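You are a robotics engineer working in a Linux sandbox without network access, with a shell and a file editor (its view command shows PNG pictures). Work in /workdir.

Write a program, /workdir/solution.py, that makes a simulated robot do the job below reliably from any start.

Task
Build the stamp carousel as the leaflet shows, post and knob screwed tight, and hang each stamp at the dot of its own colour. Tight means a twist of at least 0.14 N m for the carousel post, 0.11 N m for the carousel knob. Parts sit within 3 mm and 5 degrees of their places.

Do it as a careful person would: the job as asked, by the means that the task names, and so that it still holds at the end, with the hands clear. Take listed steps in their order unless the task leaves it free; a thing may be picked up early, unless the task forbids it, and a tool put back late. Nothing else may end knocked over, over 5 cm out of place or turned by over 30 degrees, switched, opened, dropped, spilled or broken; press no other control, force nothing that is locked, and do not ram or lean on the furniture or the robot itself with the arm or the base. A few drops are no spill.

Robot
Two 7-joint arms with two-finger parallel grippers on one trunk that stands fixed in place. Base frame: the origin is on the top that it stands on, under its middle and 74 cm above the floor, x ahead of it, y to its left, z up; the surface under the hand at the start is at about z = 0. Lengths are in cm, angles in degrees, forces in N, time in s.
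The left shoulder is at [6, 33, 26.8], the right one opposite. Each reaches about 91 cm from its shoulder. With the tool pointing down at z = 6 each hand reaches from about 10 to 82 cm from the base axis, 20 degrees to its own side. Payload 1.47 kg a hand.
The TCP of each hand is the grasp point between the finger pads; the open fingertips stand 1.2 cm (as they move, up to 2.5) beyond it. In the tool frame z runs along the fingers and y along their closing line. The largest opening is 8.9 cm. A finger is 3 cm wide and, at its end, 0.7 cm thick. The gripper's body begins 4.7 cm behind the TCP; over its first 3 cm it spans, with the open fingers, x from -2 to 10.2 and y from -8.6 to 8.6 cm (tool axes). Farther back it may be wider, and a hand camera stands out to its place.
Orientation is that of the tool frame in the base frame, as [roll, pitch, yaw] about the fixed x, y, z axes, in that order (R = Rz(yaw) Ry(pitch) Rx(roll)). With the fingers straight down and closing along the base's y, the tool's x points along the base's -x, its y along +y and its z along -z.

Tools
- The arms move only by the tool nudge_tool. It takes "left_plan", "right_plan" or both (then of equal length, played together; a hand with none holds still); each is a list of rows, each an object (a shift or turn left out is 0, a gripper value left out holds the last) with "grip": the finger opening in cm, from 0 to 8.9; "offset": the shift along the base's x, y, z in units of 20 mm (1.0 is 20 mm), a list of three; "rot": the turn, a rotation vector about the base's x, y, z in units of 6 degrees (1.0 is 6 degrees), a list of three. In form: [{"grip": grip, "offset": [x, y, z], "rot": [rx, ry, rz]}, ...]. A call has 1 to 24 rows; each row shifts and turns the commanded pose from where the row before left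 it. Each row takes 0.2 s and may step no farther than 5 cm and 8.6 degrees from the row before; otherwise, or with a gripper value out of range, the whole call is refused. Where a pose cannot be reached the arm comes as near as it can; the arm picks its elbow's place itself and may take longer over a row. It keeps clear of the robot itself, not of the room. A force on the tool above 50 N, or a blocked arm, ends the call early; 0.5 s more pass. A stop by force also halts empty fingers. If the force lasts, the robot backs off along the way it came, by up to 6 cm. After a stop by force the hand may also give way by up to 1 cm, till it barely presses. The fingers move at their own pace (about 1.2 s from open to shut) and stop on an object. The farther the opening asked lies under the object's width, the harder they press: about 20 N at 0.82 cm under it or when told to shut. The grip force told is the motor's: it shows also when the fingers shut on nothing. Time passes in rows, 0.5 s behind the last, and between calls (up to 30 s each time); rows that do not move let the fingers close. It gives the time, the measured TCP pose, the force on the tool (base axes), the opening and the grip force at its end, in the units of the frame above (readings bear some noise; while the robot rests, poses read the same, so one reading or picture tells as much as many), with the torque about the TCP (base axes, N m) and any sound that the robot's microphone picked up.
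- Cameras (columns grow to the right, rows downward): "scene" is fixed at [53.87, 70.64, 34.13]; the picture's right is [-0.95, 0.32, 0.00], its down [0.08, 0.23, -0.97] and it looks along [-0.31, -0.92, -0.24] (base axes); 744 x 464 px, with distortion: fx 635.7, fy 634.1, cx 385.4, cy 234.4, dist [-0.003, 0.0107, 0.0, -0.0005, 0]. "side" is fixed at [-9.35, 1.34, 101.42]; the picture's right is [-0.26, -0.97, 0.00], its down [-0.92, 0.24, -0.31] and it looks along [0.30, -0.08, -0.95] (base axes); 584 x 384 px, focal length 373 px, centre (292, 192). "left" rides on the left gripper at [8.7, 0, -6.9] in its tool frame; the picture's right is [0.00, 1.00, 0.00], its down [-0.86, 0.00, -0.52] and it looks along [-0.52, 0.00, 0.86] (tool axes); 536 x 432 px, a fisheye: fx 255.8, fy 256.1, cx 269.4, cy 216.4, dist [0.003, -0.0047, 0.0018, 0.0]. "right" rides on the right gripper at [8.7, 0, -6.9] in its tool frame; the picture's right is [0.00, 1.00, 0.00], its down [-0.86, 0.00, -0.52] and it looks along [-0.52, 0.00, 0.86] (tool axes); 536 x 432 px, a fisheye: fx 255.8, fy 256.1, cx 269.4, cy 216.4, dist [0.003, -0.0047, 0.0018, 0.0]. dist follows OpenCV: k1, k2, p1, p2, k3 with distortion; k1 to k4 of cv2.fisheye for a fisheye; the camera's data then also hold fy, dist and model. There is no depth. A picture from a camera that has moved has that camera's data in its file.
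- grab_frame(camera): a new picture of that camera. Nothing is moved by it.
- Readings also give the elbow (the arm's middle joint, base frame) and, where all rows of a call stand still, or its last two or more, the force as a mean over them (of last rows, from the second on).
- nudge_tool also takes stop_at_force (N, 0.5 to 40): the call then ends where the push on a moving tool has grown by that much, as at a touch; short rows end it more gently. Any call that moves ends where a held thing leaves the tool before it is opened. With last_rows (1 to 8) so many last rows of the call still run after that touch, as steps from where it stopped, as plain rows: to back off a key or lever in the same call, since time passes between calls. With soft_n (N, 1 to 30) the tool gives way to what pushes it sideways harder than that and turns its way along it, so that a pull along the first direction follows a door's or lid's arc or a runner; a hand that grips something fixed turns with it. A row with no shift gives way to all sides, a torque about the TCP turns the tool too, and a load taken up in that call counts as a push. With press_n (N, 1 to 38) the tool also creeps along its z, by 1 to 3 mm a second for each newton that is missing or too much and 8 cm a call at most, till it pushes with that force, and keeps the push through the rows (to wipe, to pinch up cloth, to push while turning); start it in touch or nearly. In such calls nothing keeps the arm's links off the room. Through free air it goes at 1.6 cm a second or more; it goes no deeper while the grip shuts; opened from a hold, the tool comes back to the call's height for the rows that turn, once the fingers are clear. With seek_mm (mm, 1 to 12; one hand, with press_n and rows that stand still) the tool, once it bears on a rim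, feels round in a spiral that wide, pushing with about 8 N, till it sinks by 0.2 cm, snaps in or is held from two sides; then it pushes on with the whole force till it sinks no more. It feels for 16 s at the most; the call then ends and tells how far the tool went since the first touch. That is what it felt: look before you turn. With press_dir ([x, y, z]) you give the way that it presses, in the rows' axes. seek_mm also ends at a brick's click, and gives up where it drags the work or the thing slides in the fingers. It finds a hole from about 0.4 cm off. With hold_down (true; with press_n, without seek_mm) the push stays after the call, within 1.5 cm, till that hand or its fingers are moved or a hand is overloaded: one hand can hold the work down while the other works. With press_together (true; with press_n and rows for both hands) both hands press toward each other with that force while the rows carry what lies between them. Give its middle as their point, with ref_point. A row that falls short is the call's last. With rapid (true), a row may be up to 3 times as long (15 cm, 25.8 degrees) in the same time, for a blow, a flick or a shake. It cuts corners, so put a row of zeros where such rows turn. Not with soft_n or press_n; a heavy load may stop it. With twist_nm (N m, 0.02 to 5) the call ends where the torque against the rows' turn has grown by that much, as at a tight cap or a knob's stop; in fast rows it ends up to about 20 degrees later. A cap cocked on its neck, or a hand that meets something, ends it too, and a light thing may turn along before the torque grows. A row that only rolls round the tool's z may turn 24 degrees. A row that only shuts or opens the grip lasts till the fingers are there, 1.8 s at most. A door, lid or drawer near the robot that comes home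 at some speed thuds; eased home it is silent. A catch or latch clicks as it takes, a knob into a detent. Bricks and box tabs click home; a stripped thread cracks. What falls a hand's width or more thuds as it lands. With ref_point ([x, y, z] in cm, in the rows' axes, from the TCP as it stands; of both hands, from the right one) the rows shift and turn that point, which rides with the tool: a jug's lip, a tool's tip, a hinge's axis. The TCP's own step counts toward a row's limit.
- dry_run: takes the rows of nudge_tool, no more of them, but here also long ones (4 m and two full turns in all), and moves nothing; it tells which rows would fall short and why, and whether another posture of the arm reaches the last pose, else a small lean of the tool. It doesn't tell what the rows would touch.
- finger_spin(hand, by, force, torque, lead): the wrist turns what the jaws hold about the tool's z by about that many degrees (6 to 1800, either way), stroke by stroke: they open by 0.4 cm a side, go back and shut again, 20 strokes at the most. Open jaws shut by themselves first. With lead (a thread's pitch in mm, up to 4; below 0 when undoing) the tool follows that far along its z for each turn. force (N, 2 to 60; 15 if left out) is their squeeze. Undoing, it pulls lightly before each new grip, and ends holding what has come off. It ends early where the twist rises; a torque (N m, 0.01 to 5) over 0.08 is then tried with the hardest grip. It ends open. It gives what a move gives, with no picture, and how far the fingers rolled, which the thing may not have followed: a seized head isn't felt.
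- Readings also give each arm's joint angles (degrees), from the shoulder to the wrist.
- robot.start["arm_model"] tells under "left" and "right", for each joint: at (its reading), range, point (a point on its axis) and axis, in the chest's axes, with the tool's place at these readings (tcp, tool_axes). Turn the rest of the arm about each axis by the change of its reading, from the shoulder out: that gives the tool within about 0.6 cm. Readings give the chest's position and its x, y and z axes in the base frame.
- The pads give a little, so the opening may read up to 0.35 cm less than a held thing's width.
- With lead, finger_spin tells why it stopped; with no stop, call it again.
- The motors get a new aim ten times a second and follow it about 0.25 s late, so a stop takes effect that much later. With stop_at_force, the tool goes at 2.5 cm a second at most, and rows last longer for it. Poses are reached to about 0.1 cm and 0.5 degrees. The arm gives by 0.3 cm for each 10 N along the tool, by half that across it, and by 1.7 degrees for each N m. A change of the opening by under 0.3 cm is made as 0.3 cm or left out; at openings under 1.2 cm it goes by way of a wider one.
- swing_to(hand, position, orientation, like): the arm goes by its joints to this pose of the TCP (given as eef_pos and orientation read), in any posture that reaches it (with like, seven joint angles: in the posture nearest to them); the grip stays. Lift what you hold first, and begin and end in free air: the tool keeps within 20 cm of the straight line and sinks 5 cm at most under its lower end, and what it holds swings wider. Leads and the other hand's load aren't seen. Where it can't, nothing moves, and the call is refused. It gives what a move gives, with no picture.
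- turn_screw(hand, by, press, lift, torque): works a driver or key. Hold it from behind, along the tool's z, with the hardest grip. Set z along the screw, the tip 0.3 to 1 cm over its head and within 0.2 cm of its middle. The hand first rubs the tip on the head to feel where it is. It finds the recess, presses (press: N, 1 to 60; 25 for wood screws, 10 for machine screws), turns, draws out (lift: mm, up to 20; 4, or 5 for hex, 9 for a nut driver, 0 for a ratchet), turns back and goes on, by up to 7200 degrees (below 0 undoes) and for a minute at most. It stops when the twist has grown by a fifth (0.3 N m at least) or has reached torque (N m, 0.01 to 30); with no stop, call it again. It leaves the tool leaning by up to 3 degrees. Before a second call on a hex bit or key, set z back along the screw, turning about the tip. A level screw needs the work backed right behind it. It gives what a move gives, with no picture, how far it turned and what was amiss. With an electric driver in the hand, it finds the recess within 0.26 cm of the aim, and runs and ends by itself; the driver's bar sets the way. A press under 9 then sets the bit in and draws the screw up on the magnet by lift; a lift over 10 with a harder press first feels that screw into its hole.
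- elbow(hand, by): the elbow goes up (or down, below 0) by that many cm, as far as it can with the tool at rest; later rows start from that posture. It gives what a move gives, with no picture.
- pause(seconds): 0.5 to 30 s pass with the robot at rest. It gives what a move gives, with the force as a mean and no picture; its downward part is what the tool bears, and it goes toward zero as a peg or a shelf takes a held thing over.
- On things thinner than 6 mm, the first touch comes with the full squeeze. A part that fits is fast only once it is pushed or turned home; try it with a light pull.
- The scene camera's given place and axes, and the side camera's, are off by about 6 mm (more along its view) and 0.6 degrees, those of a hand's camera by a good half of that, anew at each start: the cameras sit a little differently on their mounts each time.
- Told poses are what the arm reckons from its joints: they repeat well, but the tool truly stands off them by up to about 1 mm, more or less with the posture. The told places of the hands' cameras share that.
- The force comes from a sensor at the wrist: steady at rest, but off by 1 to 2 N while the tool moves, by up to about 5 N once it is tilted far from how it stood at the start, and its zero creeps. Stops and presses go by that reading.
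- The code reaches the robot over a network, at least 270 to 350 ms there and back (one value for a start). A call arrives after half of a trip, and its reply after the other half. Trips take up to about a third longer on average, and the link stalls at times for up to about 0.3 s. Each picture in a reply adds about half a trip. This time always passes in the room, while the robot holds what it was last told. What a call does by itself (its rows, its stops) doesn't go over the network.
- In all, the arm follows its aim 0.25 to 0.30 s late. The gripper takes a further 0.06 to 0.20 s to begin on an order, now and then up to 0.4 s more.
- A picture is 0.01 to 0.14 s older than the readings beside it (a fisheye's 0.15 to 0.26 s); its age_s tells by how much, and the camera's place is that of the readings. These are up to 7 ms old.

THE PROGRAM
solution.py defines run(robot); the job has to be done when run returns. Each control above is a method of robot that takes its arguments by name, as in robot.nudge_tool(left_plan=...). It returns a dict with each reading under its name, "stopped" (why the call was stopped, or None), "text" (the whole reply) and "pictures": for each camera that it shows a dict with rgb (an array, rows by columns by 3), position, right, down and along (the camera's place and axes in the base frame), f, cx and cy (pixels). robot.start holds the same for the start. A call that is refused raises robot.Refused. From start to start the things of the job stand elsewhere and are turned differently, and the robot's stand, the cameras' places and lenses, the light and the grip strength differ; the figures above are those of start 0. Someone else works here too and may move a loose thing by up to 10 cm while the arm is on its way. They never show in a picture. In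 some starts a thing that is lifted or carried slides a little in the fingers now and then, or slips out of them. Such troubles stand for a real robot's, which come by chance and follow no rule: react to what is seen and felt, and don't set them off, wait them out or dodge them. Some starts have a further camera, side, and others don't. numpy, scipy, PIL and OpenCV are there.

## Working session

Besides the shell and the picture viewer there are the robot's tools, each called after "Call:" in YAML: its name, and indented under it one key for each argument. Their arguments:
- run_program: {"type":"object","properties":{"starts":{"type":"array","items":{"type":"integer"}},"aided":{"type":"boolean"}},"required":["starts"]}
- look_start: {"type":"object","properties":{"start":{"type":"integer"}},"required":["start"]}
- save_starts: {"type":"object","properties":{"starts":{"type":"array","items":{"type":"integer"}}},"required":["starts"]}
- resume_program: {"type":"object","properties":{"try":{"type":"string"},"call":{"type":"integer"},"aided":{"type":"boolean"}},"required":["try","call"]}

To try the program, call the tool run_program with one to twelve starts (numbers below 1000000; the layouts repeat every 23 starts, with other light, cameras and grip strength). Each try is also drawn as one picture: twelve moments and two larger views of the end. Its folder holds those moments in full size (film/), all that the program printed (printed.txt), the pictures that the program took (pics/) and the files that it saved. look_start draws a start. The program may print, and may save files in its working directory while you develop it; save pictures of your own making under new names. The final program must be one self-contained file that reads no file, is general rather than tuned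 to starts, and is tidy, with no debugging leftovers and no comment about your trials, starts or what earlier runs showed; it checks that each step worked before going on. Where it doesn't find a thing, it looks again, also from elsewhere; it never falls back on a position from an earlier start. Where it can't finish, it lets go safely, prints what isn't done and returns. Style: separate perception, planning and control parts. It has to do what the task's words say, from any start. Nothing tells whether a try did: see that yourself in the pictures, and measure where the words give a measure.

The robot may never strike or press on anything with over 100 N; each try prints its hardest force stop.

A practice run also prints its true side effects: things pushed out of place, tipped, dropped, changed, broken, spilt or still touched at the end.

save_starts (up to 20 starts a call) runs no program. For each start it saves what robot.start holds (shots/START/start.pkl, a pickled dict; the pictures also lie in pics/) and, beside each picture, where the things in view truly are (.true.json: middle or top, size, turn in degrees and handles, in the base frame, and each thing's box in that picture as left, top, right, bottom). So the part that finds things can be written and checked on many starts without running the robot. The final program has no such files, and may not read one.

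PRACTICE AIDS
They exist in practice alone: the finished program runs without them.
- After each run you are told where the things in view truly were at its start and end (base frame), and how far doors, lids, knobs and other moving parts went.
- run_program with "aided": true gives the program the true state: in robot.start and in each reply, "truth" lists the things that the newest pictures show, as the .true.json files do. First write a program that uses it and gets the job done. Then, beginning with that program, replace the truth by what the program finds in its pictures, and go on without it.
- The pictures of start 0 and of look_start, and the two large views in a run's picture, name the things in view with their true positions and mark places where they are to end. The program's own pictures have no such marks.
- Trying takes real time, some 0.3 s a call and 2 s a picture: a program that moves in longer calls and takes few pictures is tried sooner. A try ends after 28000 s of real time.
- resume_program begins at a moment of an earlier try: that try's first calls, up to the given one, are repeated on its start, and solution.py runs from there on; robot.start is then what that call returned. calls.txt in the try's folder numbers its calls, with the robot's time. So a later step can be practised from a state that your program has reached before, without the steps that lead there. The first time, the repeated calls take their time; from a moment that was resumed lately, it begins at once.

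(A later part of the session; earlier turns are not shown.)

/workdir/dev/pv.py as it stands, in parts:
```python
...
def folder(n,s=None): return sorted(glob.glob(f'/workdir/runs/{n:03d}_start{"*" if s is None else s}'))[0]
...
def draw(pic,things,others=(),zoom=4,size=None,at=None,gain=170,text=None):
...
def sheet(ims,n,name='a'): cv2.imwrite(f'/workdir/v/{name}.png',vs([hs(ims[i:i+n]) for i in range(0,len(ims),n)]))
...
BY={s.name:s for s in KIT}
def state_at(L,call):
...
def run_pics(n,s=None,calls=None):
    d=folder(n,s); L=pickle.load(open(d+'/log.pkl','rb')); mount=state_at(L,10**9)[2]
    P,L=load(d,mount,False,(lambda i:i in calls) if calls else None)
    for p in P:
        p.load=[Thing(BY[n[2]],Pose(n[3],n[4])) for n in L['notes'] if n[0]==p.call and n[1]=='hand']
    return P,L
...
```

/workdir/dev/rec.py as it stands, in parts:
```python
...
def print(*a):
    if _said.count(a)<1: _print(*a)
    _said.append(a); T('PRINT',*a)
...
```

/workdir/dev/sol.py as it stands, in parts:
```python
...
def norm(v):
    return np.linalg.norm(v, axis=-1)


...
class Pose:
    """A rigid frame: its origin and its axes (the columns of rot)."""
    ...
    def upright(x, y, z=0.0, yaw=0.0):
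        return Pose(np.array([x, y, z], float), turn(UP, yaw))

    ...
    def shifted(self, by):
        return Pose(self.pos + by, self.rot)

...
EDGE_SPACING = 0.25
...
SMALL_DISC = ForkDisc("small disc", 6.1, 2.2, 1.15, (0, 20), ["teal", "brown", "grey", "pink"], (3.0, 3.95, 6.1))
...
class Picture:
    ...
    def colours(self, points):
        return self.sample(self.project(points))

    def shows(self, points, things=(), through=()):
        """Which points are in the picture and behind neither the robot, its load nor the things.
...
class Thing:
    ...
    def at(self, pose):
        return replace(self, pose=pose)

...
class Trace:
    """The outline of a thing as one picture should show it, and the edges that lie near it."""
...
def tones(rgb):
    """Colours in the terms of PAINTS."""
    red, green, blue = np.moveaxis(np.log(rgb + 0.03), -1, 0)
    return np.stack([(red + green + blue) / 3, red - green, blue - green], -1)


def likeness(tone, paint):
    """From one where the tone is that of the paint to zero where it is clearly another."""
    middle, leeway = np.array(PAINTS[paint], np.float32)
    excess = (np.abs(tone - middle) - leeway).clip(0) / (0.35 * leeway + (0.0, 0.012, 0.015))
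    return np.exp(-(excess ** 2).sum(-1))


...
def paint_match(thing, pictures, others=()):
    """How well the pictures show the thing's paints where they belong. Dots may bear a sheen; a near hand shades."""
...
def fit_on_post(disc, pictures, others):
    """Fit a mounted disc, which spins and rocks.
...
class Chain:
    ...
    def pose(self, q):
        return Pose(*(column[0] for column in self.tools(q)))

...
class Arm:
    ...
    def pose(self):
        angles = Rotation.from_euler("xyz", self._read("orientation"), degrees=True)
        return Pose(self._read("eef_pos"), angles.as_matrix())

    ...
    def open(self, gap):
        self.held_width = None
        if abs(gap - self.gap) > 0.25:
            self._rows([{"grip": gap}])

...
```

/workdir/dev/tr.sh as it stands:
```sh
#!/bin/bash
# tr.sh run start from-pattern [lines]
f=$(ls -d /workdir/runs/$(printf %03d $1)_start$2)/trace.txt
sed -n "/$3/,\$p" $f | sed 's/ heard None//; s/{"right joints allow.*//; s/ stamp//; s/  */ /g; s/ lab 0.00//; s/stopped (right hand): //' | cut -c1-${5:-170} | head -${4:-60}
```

```bash
cd /workdir && dev/tr.sh 42 72 "put the small disc" 60 200; echo ......; dev/tr.sh 42 72 "hang the brown" 400 200 | grep -v inhand | head -120
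```

```text
[367] ===== put the small disc on cpu 104 clock 831.0
[372] refit small disc True d [0.04 0.02 0. ] yaw -0.0 tilt 0.0 sup 0.55 paint 0.64
[372] take small disc [ 44.3 -42.22 0. ] y-111.4 t0.0 side 30 lean 0 w 2.3 exit 1
[380] inhand small disc d [-0.11 0.06 -0.09] [-0.05 0.22 -8.08] sup 0.74
[380] refit large disc True d [ 0.02 0. -0.03] yaw 0.1 tilt 0.7 sup 0.66 paint 0.99
[387] ~ nudge_tool stopped in row 11 (right hand): the force on the tool changed by as mu [33.66, -24.82, 19.2] [0.0, -0.3, -0.6] {}
[387] lower 0.14 xy [-0. 0.02] F [ 0. -0.3 -0.6]
[387] release small disc off [-0. 0.02 0.14] F [ 0. -0.3 -0.6]
[391] refit small disc True d [-0.04 0.04 0.1 ] yaw -0.3 tilt 0.5 sup 0.68 paint 0.84
[391] ===== put the knob on cpu 106 clock 877.5
[395] refit knob True d [ 0. -0.03 -0. ] yaw 0.0 tilt 0.0 sup 0.82 paint 0.48
[395] take knob [ 21.13 -28.56 0. ] y0.0 t0.0 side -75 lean -45 w 3.0 exit 1
[397] ~ nudge_tool stopped in row 13 (right hand): the force on the tool changed by as mu [21.69, -30.41, 3.96] [-0.3, -0.7, -1.4] {}
[397] PRINT Trying to put the knob on: the fingers met something on their way to the knob.
[426] stock: missing [] lying [] changed [] leaflet 53.0
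[431] refit knob True d [ 0.12 -0.08 -0. ] yaw 0.0 tilt 0.0 sup 0.73 paint 0.82
[431] take knob [ 21.25 -28.62 -0. ] y0.0 t0.0 side 113 lean -45 w 3.0 exit 1
[439] inhand knob d [0.04 0.02 0.04] [ 0.01 -1.75 -0.01] sup 0.59
[439] refit small disc True d [0.03 0.06 0.01] yaw -0.0 tilt 0.3 sup 0.64 paint 0.71
[447] ~ nudge_tool stopped in row 7 (right hand): the force on the tool changed by as muc [32.98, -22.96, 22.52] [0.2, 0.2, -0.4] {}
[447] lower 1.01 xy [0.07 0.1 ] F [ 0.2 0.2 -0.4]
[453] caught False [[0.6, 0.4, -0.8], [0.1, 0.0, -1.0]]
[458] ~ nudge_tool stopped in row 3 (right hand): the force on the tool changed by as muc [33.02, -23.28, 22.2] [0.4, 0.0, -0.6] {}
[458] lower 0.70 xy [ 0.11 -0.24] F [ 0.4 0. -0.6]
[464] caught True [[-1.4, -1.6, -2.4], [3.0, -0.3, -1.3]]
[464] release knob off [ 0.06 -0.22 0.73] F [ 1. 0.2 -0.8]
[465] ===== screw the knob tight cpu 120 clock 1014.3
[470] refit small disc True d [ 0.02 -0.1 -0.07] yaw -0.1 tilt 0.6 sup 0.71 paint 1.00
[474] ~ finger_spin [33.65, -24.82, 21.5] [0.2, 0.4, -1.1] {'fingers rolled': 900.0, 'strokes': 6}
[475] ~ finger_spin [33.64, -24.8, 21.24] [0.1, 0.0, -0.9] {'fingers rolled': 900.0, 'strokes': 6}
[476] ~ finger_spin the twist at the wrist rose to the torque asked for [33.61, -24.74, 21.19] [0.2, 0.3, -1.7] {'fingers rolled': 374.0, 'strokes': 5}
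[476] ===== inspect the discs cpu 121 clock 1181.8
[496] mounted green True rel [-0.11 -0.02 0.01] [-0.65 -0.18 -0.56] sup 0.64 paint 0.91
[496] mounted orange True rel [ 0.08 -0.03 0.01] [-0.36 0.11 -1.62] sup 0.58 paint 0.96
[496] mounted yellow True rel [-0.05 0. 0.01] [ 0.09 -0.15 -0.41] sup 0.61 paint 0.98
[496] mounted purple True rel [-0.03 -0.01 -0.01] [ 0.77 0.12 -0.49] sup 0.61 paint 0.95
[496] mounted blue True rel [-0.05 -0.07 0.01] [ 0.7 -0.46 -0.51] sup 0.64 paint 0.88
[496] mounted white True rel [-0.02 0.01 0.01] [-0.37 0.56 0.17] sup 0.55 paint 0.85
[496] mounted red True rel [0.02 0.04 0. ] [ 0.1 0.01 -0.62] sup 0.58 paint 0.95
[496] mounted black True rel [-0.07 0.04 -0. ] [-0.52 -0.64 0.47] sup 0.61 paint 0.86
[496] ===== hang the teal cpu 126 clock 1211.5
[500] refit teal True d [0.08 0.03 0. ] yaw -0.1 tilt 0.0 sup 0.65 paint 0.88 lab 0.43
[505] refit teal True d [-0.14 -0.05 0. ] yaw -0.4 tilt 0.0 sup 0.68 paint 0.96 lab 0.79
[505] take teal [ 26.65 -14.15 0. ] y167.3 t0.0 side 180 lean 0 w 2.2 exit 1
[513] inhand teal d [-0. 0.01 -0.02] [ 0.08 -0.74 -0.19] sup 0.68
[513] refit small disc False d [0. 0. 0.] yaw 0.0 tilt 0.0 sup 0.65 paint 0.39
[516] inhand teal d [ 0. -0.02 0.03] [0.19 0.15 0.28] sup 0.67
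[517] refit small disc False d [0. 0. 0.] yaw 0.0 tilt 0.0 sup 0.65 paint 0.37
[517] PRINT Trying to hang the teal: the carousel is no longer in its place.
[521] inhand teal d [0. 0.02 0. ] [-0.05 0.26 1.26] sup 0.63
[524] inhand teal d [ 0. 0.02 -0.04] [ 0.02 0.03 -0.9 ] sup 0.60
[527] inhand teal d [-0. -0. 0.01] [ 0.09 -0.25 -0.35] sup 0.70
[528] ~ swing_to the held thing left the tool; the commanded pose heard thud [28.06, -7.76, 26.61] [0.6, 0.1, -1.0] {}
[528] PRINT Trying to hang the teal: the part slipped out of the fingers.
[555] stock: missing [] lying ['teal'] changed [('teal stamp', '[29.64 -6.81 0.95] y-141.1 t88.0')] leaflet 53.0
[560] refit teal True d [ 0.05 0.11 -0. ] yaw -0.2 tilt 88.0 sup 0.64 paint 0.62 lab 3.26
[560] take teal [29.69 -6.7 0.95] y-141.3 t88.0 side 0 lean -90 w 3.0 exit 1
[570] inhand teal d [-0.08 0.01 0. ] [ 0.11 2.45 -0.05] sup 0.65
[570] refit small disc False d [0. 0. 0.] yaw 0.0 tilt 1.6 sup 0.63 paint 0.19
[573] inhand teal d [-0.04 -0.02 0. ] [ 0.26 -0.1 0.1 ] sup 0.67
......
[812] ===== hang the brown cpu 240 clock 1859.5
[816] refit brown True d [ 0.11 0.02 -0. ] yaw 1.2 tilt 0.0 sup 0.68 paint 0.90 lab 1.67
[816] take brown [ 29. -43.33 0. ] y-35.2 t0.0 side 180 lean 0 w 2.2 exit 1
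[824] refit small disc True d [ 0.03 0.07 -0.04] yaw -0.3 tilt 0.3 sup 0.65 paint 0.63
[828] release brown off [-0.07 -0.01 -0.03] F [ 0.3 0.5 -0.4]
[832] refit small disc True d [ 0.01 -0.01 0.01] yaw -0.1 tilt 0.5 sup 0.74 paint 0.99
[832] mounted brown True rel [-0.01 -0.08 -0. ] [-0.26 -0.16 5.03] sup 0.77 paint 0.95
[839] mounted brown True rel [-0.1 -0.08 0.01] [-0.72 0.5 -7.9 ] sup 0.61 paint 0.94
[839] PRINT Trying to hang the brown: the brown stamp hangs off its place.
[843] refit small disc True d [-0.08 0.04 -0.09] yaw 0.5 tilt 0.3 sup 0.64 paint 0.84
[843] mounted brown True rel [-0.11 -0.11 -0. ] [ 0.31 -1.4 -10.07] sup 0.59 paint 1.04
[843] take brown [ 37.11 -27.46 12.34] y-46.1 t1.6 side 0 lean 0 w 2.2 exit 1
[849] release brown off [-0.03 -0. 0.06] F [ 0.2 0.6 -1.3]
[850] straightened brown True
[853] refit small disc True d [-0.05 -0. -0.02] yaw -0.7 tilt 0.6 sup 0.62 paint 0.95
[853] mounted brown True rel [-0.05 -0.06 -0. ] [-0.42 -2.11 2.25] sup 0.55 paint 0.99
[853] ===== hang the pink cpu 243 clock 1929.2
[857] refit pink True d [-0.02 0.02 0. ] yaw 0.3 tilt 0.0 sup 0.59 paint 1.00 lab 0.31
[861] refit pink True d [0.02 0.04 0. ] yaw -0.9 tilt 0.0 sup 0.47 paint 1.06 lab 0.65
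[861] take pink [ 24.04 -53.97 0. ] y-19.0 t0.0 side 0 lean 0 w 2.2 exit 1
[869] refit small disc False d [0. 0. 0.] yaw 0.0 tilt 0.6 sup 0.62 paint 0.64
[873] refit small disc True d [ 0.12 -0.02 0.02] yaw -0.2 tilt 1.1 sup 0.68 paint 0.65
[876] release pink off [-0.06 0.03 -0.03] F [ 0.3 0.2 -0.8]
[880] refit small disc True d [ 0.05 -0.03 -0.01] yaw 0.3 tilt 0.6 sup 0.59 paint 0.86
[880] mounted pink True rel [ 0.22 -0.02 0. ] [0.68 0.76 0.67] sup 0.49 paint 0.94
[888] mounted pink True rel [ 0.16 -0. 0.04] [ 0.59 0.68 -0.29] sup 0.57 paint 1.04
[888] ===== inspect the discs cpu 247 clock 1986.4
[912] mounted green True rel [-0.09 -0.01 0.01] [-0.54 0.15 -0.43] sup 0.63 paint 0.94
[912] mounted orange True rel [ 0.09 0. -0. ] [-0.05 0.44 -1.77] sup 0.59 paint 0.88
[912] mounted yellow True rel [-0.06 -0. 0.03] [-0.12 -0.61 -0.15] sup 0.64 paint 0.98
[912] mounted purple True rel [-0.04 -0.03 0. ] [ 0.77 0.19 -0.46] sup 0.61 paint 0.98
[912] mounted blue True rel [-0.05 -0.08 0.01] [ 0.52 0.04 -0.55] sup 0.60 paint 0.96
[912] mounted white True rel [0. 0.01 0.01] [-0.1 0.75 -0.2 ] sup 0.54 paint 0.85
[912] mounted red True rel [0.01 0.02 0.01] [ 0.25 -0.33 -1.02] sup 0.60 paint 0.92
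[912] mounted black True rel [-0.06 0.01 0. ] [ 0.16 -0.13 0.32] sup 0.54 paint 0.83
[912] mounted pink True rel [0.11 0.01 0.01] [ 0.67 0.21 -0.56] sup 0.57 paint 0.94
[912] mounted brown True rel [ 0.02 -0.03 0.03] [0.18 0.7 0.33] sup 0.58 paint 0.78
[912] mounted grey True rel [ 0.25 -0.1 0.04] [ 0.1 -0.51 1.15] sup 0.58 paint 0.90
[912] ===== hang the teal cpu 251 clock 2023.3
[917] refit teal True d [ 0.04 -0.06 -0. ] yaw 0.0 tilt 88.0 sup 0.64 paint 0.64 lab 4.46
[917] take teal [31.89 -0.16 0.95] y135.0 t88.0 side 0 lean -90 w 3.0 exit 1
[926] refit small disc False d [0. 0. 0.] yaw 0.0 tilt 0.1 sup 0.65 paint 0.16
[930] refit small disc False d [0. 0. 0.] yaw 0.0 tilt 0.1 sup 0.65 paint 0.13
[930] PRINT Trying to hang the teal: the carousel is no longer in its place.
[958] stock: missing ['teal'] lying [] changed [] leaflet 53.0
[963] ~ nudge_tool stopped in row 21 (right hand): the force on the tool changed by as mu [36.39, -48.26, 2.9] [-0.2, 1.2, -0.7] {}
[963] release teal off [ 0.09 -0.02 0.06] F [-0.2 1.2 -0.7]
[964] PRINT Trying to hang the teal: the arm has no free way there.
[968] refit teal True d [ 0.14 -0.05 -0. ] yaw -0.2 tilt 88.0 sup 0.67 paint 0.63 lab 4.86
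[968] take teal [ 37.19 -48.3 0.95] y-0.2 t88.0 side 0 lean -90 w 3.0 exit 1
[976] refit small disc False d [0. 0. 0.] yaw 0.0 tilt 1.6 sup 0.61 paint 0.15
[980] refit small disc False d [0. 0. 0.] yaw 0.0 tilt 1.6 sup 0.61 paint 0.15
[980] PRINT Trying to hang the teal: the carousel is no longer in its place.
[1008] stock: missing ['teal'] lying [] changed [] leaflet 53.0
[1012] refit small disc False d [0. 0. 0.] yaw 0.0 tilt 1.4 sup 0.62 paint 0.18
[1016] refit small disc False d [0. 0. 0.] yaw 0.0 tilt 1.4 sup 0.62 paint 0.14
[1016] PRINT Trying to hang the teal: the carousel is no longer in its place.
[1044] stock: missing ['teal'] lying [] changed [] leaflet 53.0
[1049] ~ nudge_tool stopped in row 21 (right hand): the force on the tool changed by as mu [34.26, -50.02, 2.94] [0.0, 0.7, -0.6] {}
[1049] release teal off [-0.03 0.01 0.14] F [ 0. 0.7 -0.6]
[1054] refit teal True d [-0. 0.04 -0. ] yaw -0.5 tilt 88.0 sup 0.67 paint 0.60 lab 5.26
[1054] take teal [ 33.84 -50.36 0.95] y-135.5 t88.0 side 0 lean -90 w 3.0 exit 1
[1062] refit small disc False d [0. 0. 0.] yaw 0.0 tilt 1.6 sup 0.60 paint 0.16
[1066] refit small disc False d [0. 0. 0.] yaw 0.0 tilt 1.6 sup 0.60 paint 0.14
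[1066] PRINT Trying to hang the teal: the carousel is no longer in its place.
[1093] ~ swing_to the held thing left the tool; the commanded pose heard thud [31.39, -42.51, 27.19] [0.1, 0.2, -1.3] {}
[1093] PRINT Trying to hang the teal: the part slipped out of the fingers.
[1120] stock: missing [] lying ['teal'] changed [('teal stamp', '[ 24.18 -46.25 0.95] y66.8 t88.0')] leaflet 53.0
[1125] refit teal True d [-0.02 -0.07 -0. ] yaw 0.3 tilt 88.0 sup 0.66 paint 0.66 lab 2.62
[1125] take teal [ 24.16 -46.31 0.95] y67.2 t88.0 side 0 lean -90 w 3.0 exit 1
[1133] refit small disc False d [0. 0. 0.] yaw 0.0 tilt 1.7 sup 0.64 paint 0.17
[1137] refit small disc False d [0. 0. 0.] yaw 0.0 tilt 1.7 sup 0.64 paint 0.14
[1137] PRINT Trying to hang the teal: the carousel is no longer in its place.
[1165] stock: missing ['teal'] lying [] changed [] leaflet 53.0
[1169] refit small disc False d [0. 0. 0.] yaw 0.0 tilt 1.6 sup 0.63 paint 0.17
[1173] refit small disc False d [0. 0. 0.] yaw 0.0 tilt 1.6 sup 0.63 paint 0.16
[1173] PRINT Trying to hang the teal: the carousel is no longer in its place.
[1173] ===== hang the grey cpu 337 clock 2560.3
[1201] stock: missing ['teal'] lying [] changed [] leaflet 53.0
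[1206] ~ nudge_tool stopped in row 20 (right hand): the force on the tool changed by as mu [36.21, -48.24, 3.02] [0.1, 0.0, -0.3] {}
[1206] release teal off [ 0.08 -0.03 0.2 ] F [ 0.1 0. -0.3]
[1213] refit small disc True d [-0. -0.07 -0.09] yaw 0.2 tilt 0.2 sup 0.65 paint 0.79
[1213] mounted grey True rel [ 0.3 -0.07 0. ] [-0.24 -0.09 1.21] sup 0.54 paint 1.08
[1213] take grey [ 36.53 -21.08 12.31] y54.4 t0.4 side 0 lean 0 w 2.2 exit 1
[1219] release grey off [-0. 0. 0.01] F [ 0.2 0.1 -0.8]
[1220] straightened grey True
[1223] refit small disc True d [-0. -0.03 -0.02] yaw 0.2 tilt 0.5 sup 0.66 paint 0.85
[1223] mounted grey True rel [ 0.06 -0.09 0. ] [ 0.18 0.4 -0.05] sup 0.50 paint 1.02
[1223] ===== inspect the discs cpu 347 clock 2656.4
[1247] mounted green True rel [-0.09 -0.03 0.02] [-0.28 0.28 -0.67] sup 0.65 paint 0.93
[1247] mounted orange True rel [0.11 0. 0.01] [-0.24 0.42 -1.56] sup 0.59 paint 0.87
[1247] mounted yellow True rel [-0.08 -0.02 0.02] [-0.74 -0.31 -0.32] sup 0.64 paint 0.98
[1247] mounted purple True rel [-0.05 0.01 0.01] [-0.22 -0.25 -0.38] sup 0.59 paint 0.95
[1247] mounted blue True rel [-0.06 -0.07 -0.01] [ 0.68 0.06 -0.93] sup 0.58 paint 0.93
[1247] mounted white True rel [0.01 0. 0.01] [ 0.1 0.8 -0.08] sup 0.53 paint 0.85
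[1247] mounted red True rel [0.04 0.03 0.02] [ 0.08 0.01 -0.94] sup 0.59 paint 0.92
[1247] mounted black True rel [-0.07 -0.05 0. ] [ 0.22 -0.25 -0.58] sup 0.52 paint 0.83
[1247] mounted pink True rel [0.13 0.03 0.02] [ 0.08 0.39 -0.5 ] sup 0.53 paint 0.88
[1247] mounted brown True rel [ 0.03 -0.05 0.03] [-0.02 0.65 0.19] sup 0.60 paint 0.78
[1247] mounted grey True rel [-0.06 -0.06 0.03] [-0.54 -0.28 0.44] sup 0.59 paint 0.87
[1247] ===== hang the teal cpu 350 clock 2691.2
[1252] refit teal True d [ 0.01 -0.08 -0. ] yaw -0.3 tilt 88.0 sup 0.66 paint 0.62 lab 3.02
[1252] take teal [ 37.06 -48.33 0.95] y-0.3 t88.0 side 0 lean -90 w 3.0 exit 1
[1256] ~ nudge_tool stopped in row 4 (right hand): the held thing left the tool; the comma [36.3, -48.27, 6.34] [0.7, 0.1, -0.9] {}
[1256] PRINT Trying to hang the teal: the part slipped out of the fingers.
[1285] stock: missing [] lying ['teal'] changed [('teal stamp', '[ 38.17 -47.86 0.95] y2.6 t88.0')] leaflet 53.0
[1289] refit teal True d [-0.1 -0.06 -0. ] yaw -1.1 tilt 88.0 sup 0.71 paint 0.56 lab 2.34
[1289] take teal [ 38.07 -47.91 0.95] y1.5 t88.0 side 0 lean -90 w 3.0 exit 1
[1298] refit small disc False d [0. 0. 0.] yaw 0.0 tilt 1.8 sup 0.64 paint 0.16
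[1302] refit small disc False d [0. 0. 0.] yaw 0.0 tilt 1.8 sup 0.64 paint 0.17
[1302] PRINT Trying to hang the teal: the carousel is no longer in its place.
[1322] ~ swing_to the held thing left the tool; the commanded pose heard thud [26.08, -43.3, 26.52] [0.5, 0.0, -0.7] {}
[1322] PRINT Trying to hang the teal: the part slipped out of the fingers.
[1349] stock: missing [] lying ['teal'] changed [('teal stamp', '[ 47.93 -43. 1.7 ] y-152.8 t95.3')] leaflet 53.0
[1352] refit teal True d [-0.13 0.03 -0. ] yaw -2.2 tilt 95.3 sup 0.62 paint 0.90 lab 0.65
[1356] refit teal True d [ 0.02 0.06 -0. ] yaw 1.4 tilt 95.3 sup 0.53 paint 0.98 lab 0.65
[1356] take teal [ 47.82 -42.91 1.7 ] y-153.6 t95.3 side 90 lean -75 w 2.2 exit 1
[1365] ~ nudge_tool stopped in row 21 (right hand): the force on the tool changed by as mu [39.47, -44.7, 3.26] [0.2, 0.0, -0.9] {}
[1365] release teal off [-0.11 0.02 0.1 ] F [ 0.2 0. -0.9]
[1366] PRINT Trying to hang the teal: the arm has no free way there.
```

```bash
cd /workdir/dev && cat > t_72.py <<'EOF'
from pv import *
P,L=run_pics(42,72,{513,516,517,570,573,574,804})
ims=[]
for p in P:
    things,mounted,_,_=state_at(L,p.call)
    d=things[SMALL_DISC]; oth=[t for s,t in things.items() if s is not SMALL_DISC and 'teal' not in s.name]
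    print(p.call,d.pose.pos,d.pose.yaw)
    for paint,points in d.shape.probes:
        pts=d.pose(points); own=[s for s in d.shape.solids if s.paint in (paint,'sheet')]
        seen=p.shows(pts,[d,*oth],own); rgb=p.colours(pts)[seen]
        if len(rgb): print('   ',paint,len(rgb),len(pts),tones(rgb).mean(0),likeness(tones(rgb),paint).mean())
    ims.append(draw(p,[d],oth,zoom=1,text=p.call))
sheet(ims,4)
EOF
python3 t_72.py
```

```text
513 [ 33.61 -24.76  16.11] -127.37107539941626
    sheet 15 24 [-0.19 -0.09  0.09] 0.7231018445958619
    teal 1 1 [-0.69 -0.75  0.07] 1.0
    brown 1 1 [-0.42  0.13  0.01] 2.936003590360255e-12
    grey 1 1 [-0.14 -0.04  0.13] 0.00010788655408546904
    pink 1 1 [-0.07  0.51  0.31] 1.0
516 [ 33.61 -24.76  16.11] -127.37107539941626
    sheet 17 24 [-0.23 -0.08  0.11] 0.7625371963822601
    dark 1 10 [-1.52  0.15  0.13] 7.14906399904837e-06
    teal 1 1 [-0.48 -0.72  0.07] 1.0
    grey 1 1 [-0.21 -0.04  0.12] 0.010018143713713987
    pink 1 1 [-0.03  0.48  0.32] 1.0
570 [ 33.6  -24.8   16.13] -127.15298906208811
    sheet 18 24 [-0.86 -0.01  0.01] 0.06625096776661629
    dark 8 10 [-1.14 -0.01 -0.02] 0.8750016790136503
    teal 1 1 [-0.89 -0.03  0.  ] 0.0019321234099395651
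    brown 1 1 [-0.78 -0.01  0.01] 1.1582760919757114e-22
    pink 1 1 [-0.74 -0.01  0.01] 9.277718135174236e-37
573 [ 33.6  -24.8   16.13] -127.15298906208811
    sheet 19 24 [-0.08 -0.1   0.05] 0.33148975690089344
    dark 8 10 [-0.63 -0.09 -0.  ] 0.16334652462787805
    teal 1 1 [-0.17 -0.11  0.06] 0.006928286098128885
    brown 1 1 [-0.07 -0.11  0.08] 2.6926576612009776e-64
    pink 1 1 [-0.22 -0.12  0.02] 2.0787762990786576e-48
804 [ 33.65 -24.78  16.07] -124.73353727299016
    sheet 11 24 [-0.42  0.05  0.08] 0.6349384132222945
    dark 2 10 [-1.08  0.16 -0.21] 6.195336002935079e-07
    brown 1 1 [-0.9   0.24 -0.21] 0.6898576485887629
    pink 1 1 [-0.14  0.56  0.37] 1.0
```

View /workdir/v/a.png

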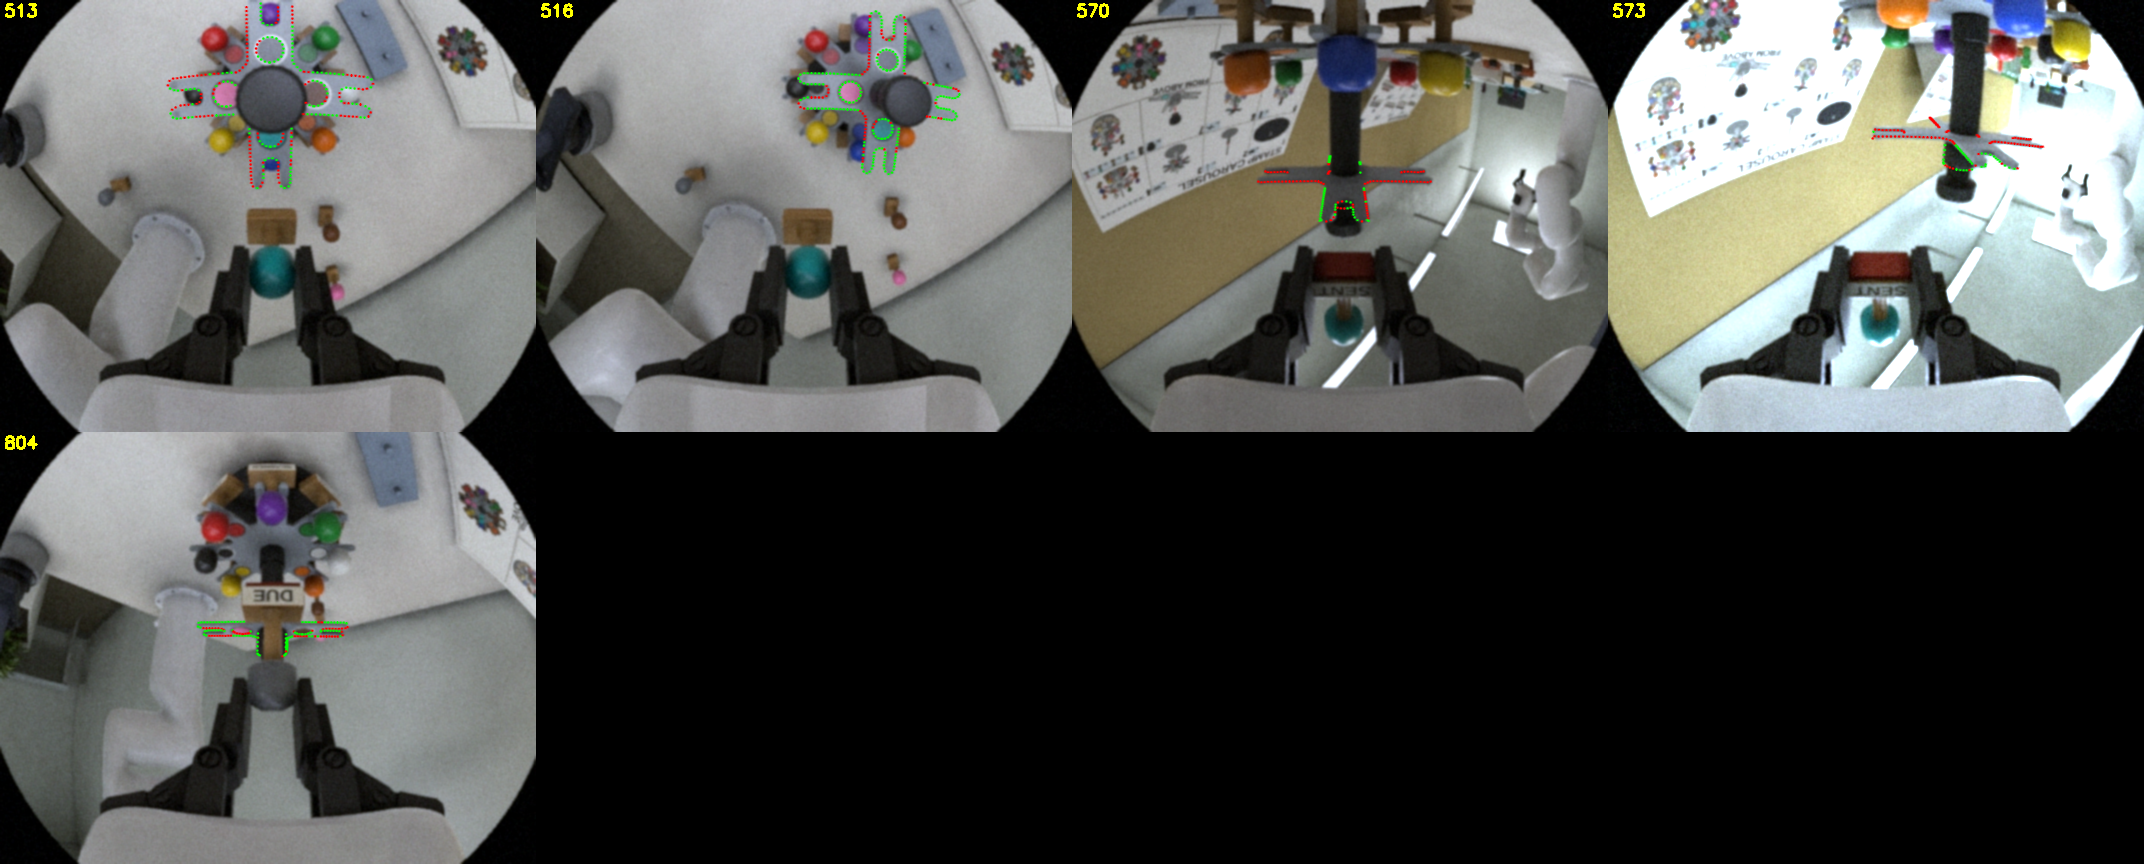

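```bash
cd /workdir/dev && cat > t_false.py <<'EOF'
from pv import *
import re
rng=np.random.default_rng(1); T=[];F=[]
for n,s in [(42,72),(42,63),(42,66),(39,58),(42,69)]:
    tr=open(folder(n,s)+'/trace.txt').read()
    calls={int(m.group(1)):m.group(2) for m in re.finditer(r'\[\s*(\d+)\]\s+refit (small disc|large disc) ',tr)}
    keep=list(calls); rng.shuffle(keep); keep=set(keep[:22])
    P,L=run_pics(n,s,keep)
    for p in P:
        things,mounted,_,_=state_at(L,p.call); D=BY[calls[p.call]]
        d=things[D]
        if d.pose.pos[2]<5: continue
        oth=[t for k,t in things.items() if k is not D and not any(l.shape is k for l in p.load)]
        def score(d,oth):
            t=fit_on_post(d,[p],oth); return (len(Trace(t,p,oth,1).points)*EDGE_SPACING,t.support,paint_match(t,[p],oth),norm(t.middle-d.middle))
        lv=d.at(Pose.upright(*d.pose.pos,d.pose.yaw))
        T.append((n,s,p.call,D is SMALL_DISC,*score(lv,oth)))
        for _ in range(3):
            a=rng.uniform(0,2*np.pi); r=rng.uniform(1.5,10); v=np.array([np.cos(a),np.sin(a),0])*r
            F.append((n,s,p.call,D is SMALL_DISC,*score(lv.at(lv.pose.shifted(v)),[t.at(t.pose.shifted(v)) if t.shape in mounted else t for t in oth]),r))
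T,F=np.array(T),np.array(F); pickle.dump((T,F),open('false.pkl','wb'))
print('true',len(T)); ok=T[:,4]>25
print(np.percentile(T[ok,5],[0,2,10,50]),np.percentile(T[ok,6],[0,2,10,50])); print(T[~ok|(T[:,6]<.5)])
ok=F[:,4]>25; print('false',ok.sum(),np.percentile(F[ok,5],[50,90,98,100]),np.percentile(F[ok,6],[50,90,98,100]))
print(F[ok&(F[:,5]>.42)])
EOF
time python3 t_false.py
```

```text
true 94
[0.56 0.57 0.6  0.68] [0.16 0.17 0.58 1.02]
[[  42.     72.    513.      1.     68.75    0.65    0.42    0.08]
 [  42.     72.    570.      1.     33.5     0.76    0.19    0.15]
 [  42.     72.    660.      1.     32.5     0.82    0.2     0.17]
 [  42.     72.    714.      1.     33.5     0.75    0.17    0.18]
 [  42.     72.    751.      1.     32.5     0.8     0.21    0.17]
 [  42.     72.    869.      1.     13.25    0.66    0.34    0.1 ]
 [  42.     72.    976.      1.     31.75    0.63    0.16    0.07]
 [  42.     72.   1169.      1.     32.      0.71    0.16    0.18]
 [  42.     66.    457.      1.     67.75    0.69    0.39    0.08]
 [  39.     58.    689.      1.     18.25    0.64    0.91    0.08]
 [  42.     69.    527.      1.     51.5     0.78    0.48    0.01]]
false 273 [0.13 0.23 0.32 0.37] [0.14 0.23 0.42 0.6 ]
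[]
real	2m6.715s
user	4m7.670s
sys	0m0.250s
```

```bash
cd /workdir && cat src/62_hand.py src/60_arm.py
```

```text
class NoWay(Trouble):
    """The arm has no free way to do what is asked."""


class Missing(Trouble):
    """Something is not where it was last seen."""


class Hopeless(Trouble):
    """Trying again at once would not help."""


class Hand:
    """An arm with its camera and what it holds, moving among the things on the bench."""
    BERTH = 2.2  # that the robot keeps between its two arms

    def __init__(self, arm, other, bench):
        self.arm, self.other, self.bench = arm, other, bench
        self.mount, self.rng = Mount(), np.random.default_rng(0)
        self._load, self.way_out = None, []

    @property
    def load(self):
        """What the fingers hold, in the tool's frame."""
        return self._load if self.arm.held_width else None

    def obstacles(self, ignoring=()):
        cameras, other = fixed_cameras(self.arm.robot.start["pictures"]), self.other.spheres() + (0, 0, 0, self.BERTH)
        return Obstacles(self.bench, np.vstack([fixtures(), cameras, other]), ignoring)

    def planner(self, gap=None, ignoring=(), loaded=False, ease=0.0):
        tool = hand_spheres(gap or self.arm.gap)
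        if loaded and self.load:
            tool = np.vstack([tool, np.pad(self.load.hull, ((0, 0), (0, 1)), constant_values=0.4)])
        return Planner(self.arm.chain, self.obstacles(ignoring), tool, self.rng, ease, self.arm.shunned)

    def withdraw(self):
        """Back out of close quarters."""
        while self.way_out:
            self.arm.move(self.way_out.pop(), step=1.0)

    def go(self, choices):
        """Swing to the first of the choices that there is a way to, and return its tag. For a grasp, open first."""
        self.withdraw()
        failed, refused = [], []
        for _, posture, tag in choices:
            if len(failed) > 5:
                break
            if sum(joint_distance(posture, other) < 40 for other in failed) < 2:
                gap = tag.opening if isinstance(tag, Grasp) else None
                way = self.planner(gap, loaded=True).way(self.arm.joints, posture)
                if way and gap:
                    self.arm.open(gap)
                if way and all(self.arm.swing(stop) for stop in way):
                    return tag
                failed.append(posture)
                refused += [self.arm.chain.pose(posture)] if way else []
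        self.arm.shunned += refused
        raise NoWay("the arm has no free way there")

    def park(self):
        """Go high up on this hand's own side of the table."""
        def choices_at(x, y):
            options = [(0.0, [Pose(np.array([x + ahead, y, 38.0]), tool_rotation(side))], None)
                       for ahead in (0, 6) for side in (180, 225, 135, 270)]
            return self.planner(loaded=True).choices(options, self.arm.joints)[:2]

        self.withdraw()
        wall = self.bench.room.walls[0].point[1]
        places = {"left": [(6, 68), (30, 50), (32, 34)], "right": [(30, wall + 15), (30, wall + 27), (30, wall + 39)]}
        self.go(choice for place in places[self.arm.side] for choice in choices_at(*place))

    def look(self):
        """Take a picture; what the hand holds is measured in it."""
        self.arm.rest()
        body = np.vstack([fixtures(), self.other.spheres(), self.arm.spheres(hand=False)])
        picture = Picture(self.arm.frame(), self.arm.pose, self.arm.gap, self.mount, body)
        if self.load:
            self._load = fit_in_hand(self.load, picture)
            picture.load = [self.load.at(picture.tool @ self.load.pose)]
        return picture

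    def view(self, point, distance, sides, lean=5.0):
        """Look at a point from one of the sides."""
        self.withdraw()
        self.go(self.planner(loaded=True).choices(view_options(point, distance, sides, lean), self.arm.joints, 2))
        return self.look()

    def peek(self):
        """If there is room, take a picture from a little aside, where the hand hides other things, and come back."""
        here = self.arm.aim
        sides = heading(here.yaw + np.array([90, -90, 135, -135, 180, 45, -45]))
        there, room = self.planner(loaded=True, ease=0.4).roomiest(
            here, [here.shifted(5.5 * side + 3.0 * UP) for side in sides], self.arm.joints)
        if room < 0:
            return []
        self.arm.move(there)
        picture = self.look()
        self.arm.move(here)
        return [picture]

    def close_on(self, thing, grasp):
        """Go in from above and shut the fingers on the thing."""
        above, grip = grasp.approach(thing)
        self.way_out = [above]
        self.arm.move(above.toward(grip, 0.25))
        if self.arm.move(grip, step=0.5, touch=6.0):
            raise Missing(f"the fingers met something on their way to the {thing.shape.name}")
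        if abs(self.arm.shut() - grasp.width) > 0.45:
            self.arm.open(grasp.opening)
            raise Missing(f"the fingers did not find the {thing.shape.name}")

    def take(self, thing, grasp):
        """Grip a thing and bring it clear; if it is stuck, leave it."""
        self.close_on(thing, grasp)
        grip, back = self.arm.aim, self.arm.aim.toward(self.way_out[0], 0.5)
        self.bench.forget(thing.shape)
        self._load, self.arm.held_width = thing.at(grasp.pose.inverse()), self.arm.gap
        for shift in grasp.exit:
            self.way_out = [back.shifted(shift)]
            if self.arm.move(grip.shifted(shift), 1.0, 9.0) and self.arm.move(grip.shifted(shift), 0.3, 9.0):
                self.arm.move(grip, 0.3, 6.0)
                self.release(self.held())
                raise Missing(f"the {thing.shape.name} is stuck")
        self.way_out = []

    def bring(self, pose, step=1.5, touch=None):
        """Move the held part straight to the pose; with touch, tell whether it met something."""
        return self.arm.move(pose @ self.load.pose.inverse(), step, touch)

    def held(self):
        return self.load.at(self.arm.pose @ self.load.pose)

    def lower(self, height, step):
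        """Let the held part down to that height, and tell whether it met something on the way."""
        drop = (self.arm.aim @ self.load.pose).pos[2] - height
        return drop > 0 and self.arm.move(self.arm.aim.shifted(-drop * UP), step, 4.0)

    def is_caught(self):
        """Rock the held part just clear of what it rests on, and feel whether it is held from both sides."""
        middle, pushes = self.arm.aim.shifted(0.05 * UP), []
        side = unit(middle.rot[:, 1] * (1, 1, 0))
        self.arm.move(middle)
        for shift in (0.18, -0.18):
            self.arm.move(middle.shifted(shift * side))
            self.arm.rest()
            pushes.append(self.arm.force @ side)
        self.arm.move(middle)
        return pushes[1] - pushes[0] > 1.5

    def release(self, thing, mounted=False):
        """Let go of the held part, which now rests as the given thing."""
        grasp = Grasp(thing.pose.inverse() @ self.arm.aim, self.arm.gap)
        ways_out = [replace(grasp, slant=slant).approach(thing)[0] for slant in (1.0, 0.4, 0.0)]
        planner = self.planner(grasp.opening, [thing.shape], ease=0.7)
        self.way_out = [planner.roomiest(self.arm.aim, ways_out, self.arm.joints)[0]]
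        self.bench.put(thing, mounted)
        self.arm.open(grasp.opening)
# =============================================================================
# Control
# =============================================================================

class Dropped(Trouble):
    """The held part left the fingers."""


class Arm:
    """One arm: its latest readings, the pose that it was last told, and its plain moves."""
    ROW_SHIFT, ROW_TURN, MOST_ROWS = 2.0, 6.0, 24

    def __init__(self, robot, side):
        self.robot, self.side, self.reading = robot, side, robot.start
        self.chain = Chain(robot.start["arm_model"][side], np.array(robot.start["chest position"], float))
        self.aim = self.pose
        self.held_width, self.shunned = None, []

    def _read(self, name):
        return np.array(self.reading[f"{self.side}_{name}"], float)

    @property
    def pose(self):
        angles = Rotation.from_euler("xyz", self._read("orientation"), degrees=True)
        return Pose(self._read("eef_pos"), angles.as_matrix())

    @property
    def joints(self):
        return self._read("joint angles")

    @property
    def gap(self):
        return round(float(self._read("finger_gap")), 1)

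    @property
    def force(self):
        return self._read("contact_force")

    @property
    def moment(self):
        return self._read("moment")

    def spheres(self, hand=True):
        tool = hand_spheres(self.gap)
        links, centres = self.chain.bodies(self.joints, tool)
        links = np.column_stack([links[0], self.chain.spheres[:, 3]])
        if not hand:
            return links[self.chain.sphere_link < 6]
        return np.vstack([links, np.column_stack([centres[0], tool[:, 3]])])

    def _call(self, control, **arguments):
        """Run one control and return why it stopped, or an empty string."""
        self.reading = getattr(self.robot, control)(**arguments)
        stopped = self.reading["stopped"] or ""
        if self.held_width and (self.gap < self.held_width - 0.6 or "left the tool" in stopped):
            self.held_width, self.aim = None, self.pose
            raise Dropped("the part slipped out of the fingers")
        return stopped

    def _rows(self, rows, **options):
        return self._call("nudge_tool", **{f"{self.side}_plan": rows}, **options)

    def swing(self, posture, splits=3):
        """Go to the posture by the joints and tell whether the robot would; a refused swing is cut in two."""
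        start, goal = self.joints, self.chain.pose(posture)
        angles = Rotation.from_matrix(goal.rot).as_euler("xyz", degrees=True)
        try:
            stopped = self._call("swing_to", hand=self.side, position=goal.pos.tolist(),
                                 orientation=angles.tolist(), like=posture.tolist())
        except self.robot.Refused:
            return splits > 0 and self.swing((start + posture) / 2, splits - 1) and self.swing(posture, splits - 1)
        self.aim = self.pose if stopped else goal
        if stopped and "left the tool" not in stopped:
            raise Trouble(f"a swing ended early: {stopped}")
        return not stopped or self.swing(posture, splits)

    def move(self, goal, step=1.5, touch=None):
        """Go straight to the goal. With touch, stop at that force and tell whether it was felt."""
        start = self.aim
        shift, rotation = goal.pos - start.pos, rotvec(goal.rot @ start.rot.T)
        count = int(max(1, np.ceil(norm(shift) / step), np.ceil(norm(rotation) / self.ROW_TURN)))
        if count > self.MOST_ROWS:
            return self.move(start.toward(goal, 0.5), step, touch) or self.move(goal, step, touch)
        row = {"offset": (shift / count / self.ROW_SHIFT).tolist(), "rot": (rotation / count / self.ROW_TURN).tolist()}
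        stopped = self._rows([row] * count, **({"stop_at_force": touch} if touch else {}))
        self.aim = self.pose if stopped else goal
        if "left the tool" in stopped:
            return self.move(goal, step, touch)
        if "as was asked" in stopped:
            self.aim = start.toward(goal, np.clip((self.pose.pos - start.pos) @ shift / (shift @ shift + 1e-9), 0, 1))
        elif stopped or pose_distance(self.pose, goal) > 1.0:
            self.aim = self.pose
            self.shunned += [] if "passed its limit" in stopped else [goal]
            raise Trouble(f"a move ended early: {stopped or 'it fell short'}")
        return bool(stopped)

    def settle(self, goal, tolerance=0.05):
        """Go to the goal, and take out what is left between it and the tool's pose."""
        self.move(goal)
        for _ in range(2):
            if norm(goal.pos - self.pose.pos) > tolerance:
                self.move(self.aim.shifted(goal.pos - self.pose.pos))

    def seek(self, force):
        """Press down, feeling round for a hole, till the held part sinks no more."""
        self._rows([{}] * 2, press_n=force, press_dir=[0, 0, -1], seek_mm=3)
        self.aim = self.pose

    def spin(self, angle, lead, torque):
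        """Screw down what stands between the fingers. Tells whether it came to its seat, and at that torque."""
        stopped = self._call("finger_spin", hand=self.side, by=angle, lead=lead, torque=torque)
        self.aim = self.pose
        return bool(stopped) or self.reading["fingers rolled"] < angle / 3, "rose to the torque" in stopped

    def open(self, gap):
        self.held_width = None
        if abs(gap - self.gap) > 0.25:
            self._rows([{"grip": gap}])

    def unload(self, gap, axis):
        """Open the fingers, and return the clockwise twist that they gave about the upright through a point.

        It is felt as the change on letting go, since the wrist's sensor is steady only while the tool rests.
        """
        self.rest()
        moment, force = self.moment, self.force
        self.open(gap)
        self.rest()
        return (moment - self.moment + np.cross((self.pose.pos - axis) / 100, force - self.force))[2]

    def shut(self):
        """Shut the fingers and return the width of what they hold."""
        self._rows([{"grip": 0.0}])
        return self.gap

    def frame(self):
        return self.robot.grab_frame(camera=self.side)["pictures"][self.side]

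    def rest(self, seconds=0.5):
        self._call("pause", seconds=seconds)
```

```bash
cd /workdir && cat src/00_head.py && ls runs/042_start72 && cat dev/judge.py && cat dev/ed.py
```

```text
"""Builds the stamp carousel as its leaflet shows.

Lengths are in cm, angles in degrees and forces in N, all in the base frame
unless a name says otherwise. The file has five parts: the shapes of the kit
and the robot, perception, planning, control, and the job itself.
"""
import contextlib
import functools
import itertools
from dataclasses import dataclass, field, replace

import cv2
import numpy as np
from scipy import ndimage
from scipy.sparse.csgraph import dijkstra
from scipy.spatial.distance import cdist
from scipy.spatial.transform import Rotation

UP = np.array([0.0, 0.0, 1.0])


class Trouble(Exception):
    """A step did not work out; the message says what was seen or felt."""


def unit(v):
    v = np.asarray(v, float)
    return v / np.maximum(np.linalg.norm(v, axis=-1, keepdims=True), 1e-12)


def norm(v):
    return np.linalg.norm(v, axis=-1)


def turn(axis, angle):
    return Rotation.from_rotvec(unit(axis) * angle, degrees=True).as_matrix()


def rotvec(rot):
    return Rotation.from_matrix(rot).as_rotvec(degrees=True)


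def heading(angle):
    a = np.radians(angle)
    return np.stack([np.cos(a), np.sin(a), np.zeros_like(a)], -1)


def azimuth(v):
    return float(np.degrees(np.arctan2(v[1], v[0])))


def wrap(angle, period=360.0):
    return (angle + period / 2) % period - period / 2


def angle_between(a, b):
    return float(np.degrees(np.arccos(np.clip(unit(a) @ unit(b), -1, 1))))


def grid(xs, ys):
    """Points on the table, indexed by x and then by y."""
    return np.stack(np.meshgrid(xs, ys, [0.0], indexing="ij"), -1)[:, :, 0]


@dataclass(frozen=True, eq=False)
class Pose:
    """A rigid frame: its origin and its axes (the columns of rot)."""
    pos: np.ndarray
    rot: np.ndarray = field(default_factory=lambda: np.eye(3))

    @staticmethod
    def upright(x, y, z=0.0, yaw=0.0):
        return Pose(np.array([x, y, z], float), turn(UP, yaw))

    def __matmul__(self, other):
        return Pose(self.pos + self.rot @ other.pos, self.rot @ other.rot)

    def __call__(self, points):
        return np.asarray(points, float) @ self.rot.T + self.pos

    def inverse(self):
        return Pose(-self.rot.T @ self.pos, self.rot.T)

    def shifted(self, by):
        return Pose(self.pos + by, self.rot)

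    def turned(self, rot, about):
        return Pose(about + rot @ (self.pos - about), rot @ self.rot)

    def toward(self, other, share):
        step = Rotation.from_rotvec(rotvec(other.rot @ self.rot.T) * share, degrees=True)
        return Pose(self.pos + share * (other.pos - self.pos), step.as_matrix() @ self.rot)

    @property
    def axis(self):
        return self.rot[:, 2]

    @property
    def yaw(self):
        return azimuth(self.rot[:, 0])

    @property
    def tilt(self):
        return angle_between(self.axis, UP)
calls.txt
film
film.png
log.pkl
pics
printed.txt
solution.py
trace.txt
"judge.py run: final state from the last truth in each aided log"
from pv import *
import re
for d in sorted(glob.glob('/workdir/runs/%03d_start*'%int(sys.argv[1])),key=lambda d:int(d.split('start')[1])):
    if not os.path.exists(d+'/log.pkl'): continue
    L=pickle.load(open(d+'/log.pkl','rb')); T={}
    for _,_,c in L['calls']:
        for t in c.get('truth') or []: T[t['name']]=t
    worst=[0,0,'','']
    for disc,nm in ((LARGE_DISC,'large fork disc'),(SMALL_DISC,'small fork disc')):
        D=Pose.upright(*T[nm]['centre'][:2],T[nm]['centre'][2]-1.1,T[nm]['yaw'])
        for st in disc.stamps:
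            t=T[st.name.replace(' ',' knob ')]; p=D@disc.place_of(st); e=norm((p(st.height/2*UP)-t['centre'])[:2]); a=max(abs(wrap(t['yaw']-90-p.yaw)),t['tilt'])
            if e>worst[0]: worst[0]=e; worst[2]=st.name[:5]
            if a>worst[1]: worst[1]=a; worst[3]=st.name[:5]
    tr=open(d+'/trace.txt').read()
    print(d.split('/')[-1],'%.2f %s %.0f %s'%(worst[0],worst[2],worst[1],worst[3]),'discs %d'%wrap(T['small fork disc']['yaw']-T['large fork disc']['yaw']),'wrench',re.findall(r'wrench \S+ (\S+)',tr),re.findall(r'rss \d+',tr),'spins',[(int(c['fingers rolled']),(c['stopped'] or '')[-7:]) for n,_,c in L['calls'] if n=='finger_spin' and (c['stopped'] or c['fingers rolled']<890)],set(re.findall(r'up to \d+ N|limit at \d+|crack',tr)))
def sub(p,a,b):
    p='/workdir/'+p; s=open(p).read(); assert s.count(a)==1,(p,a,s.count(a)); open(p,'w').write(s.replace(a,b))
def cut(p,a,b,new):
    p='/workdir/'+p; s=open(p).read(); i=s.index(a); j=s.index(b,i) if b else len(s); open(p,'w').write(s[:i]+new+s[j:])
```

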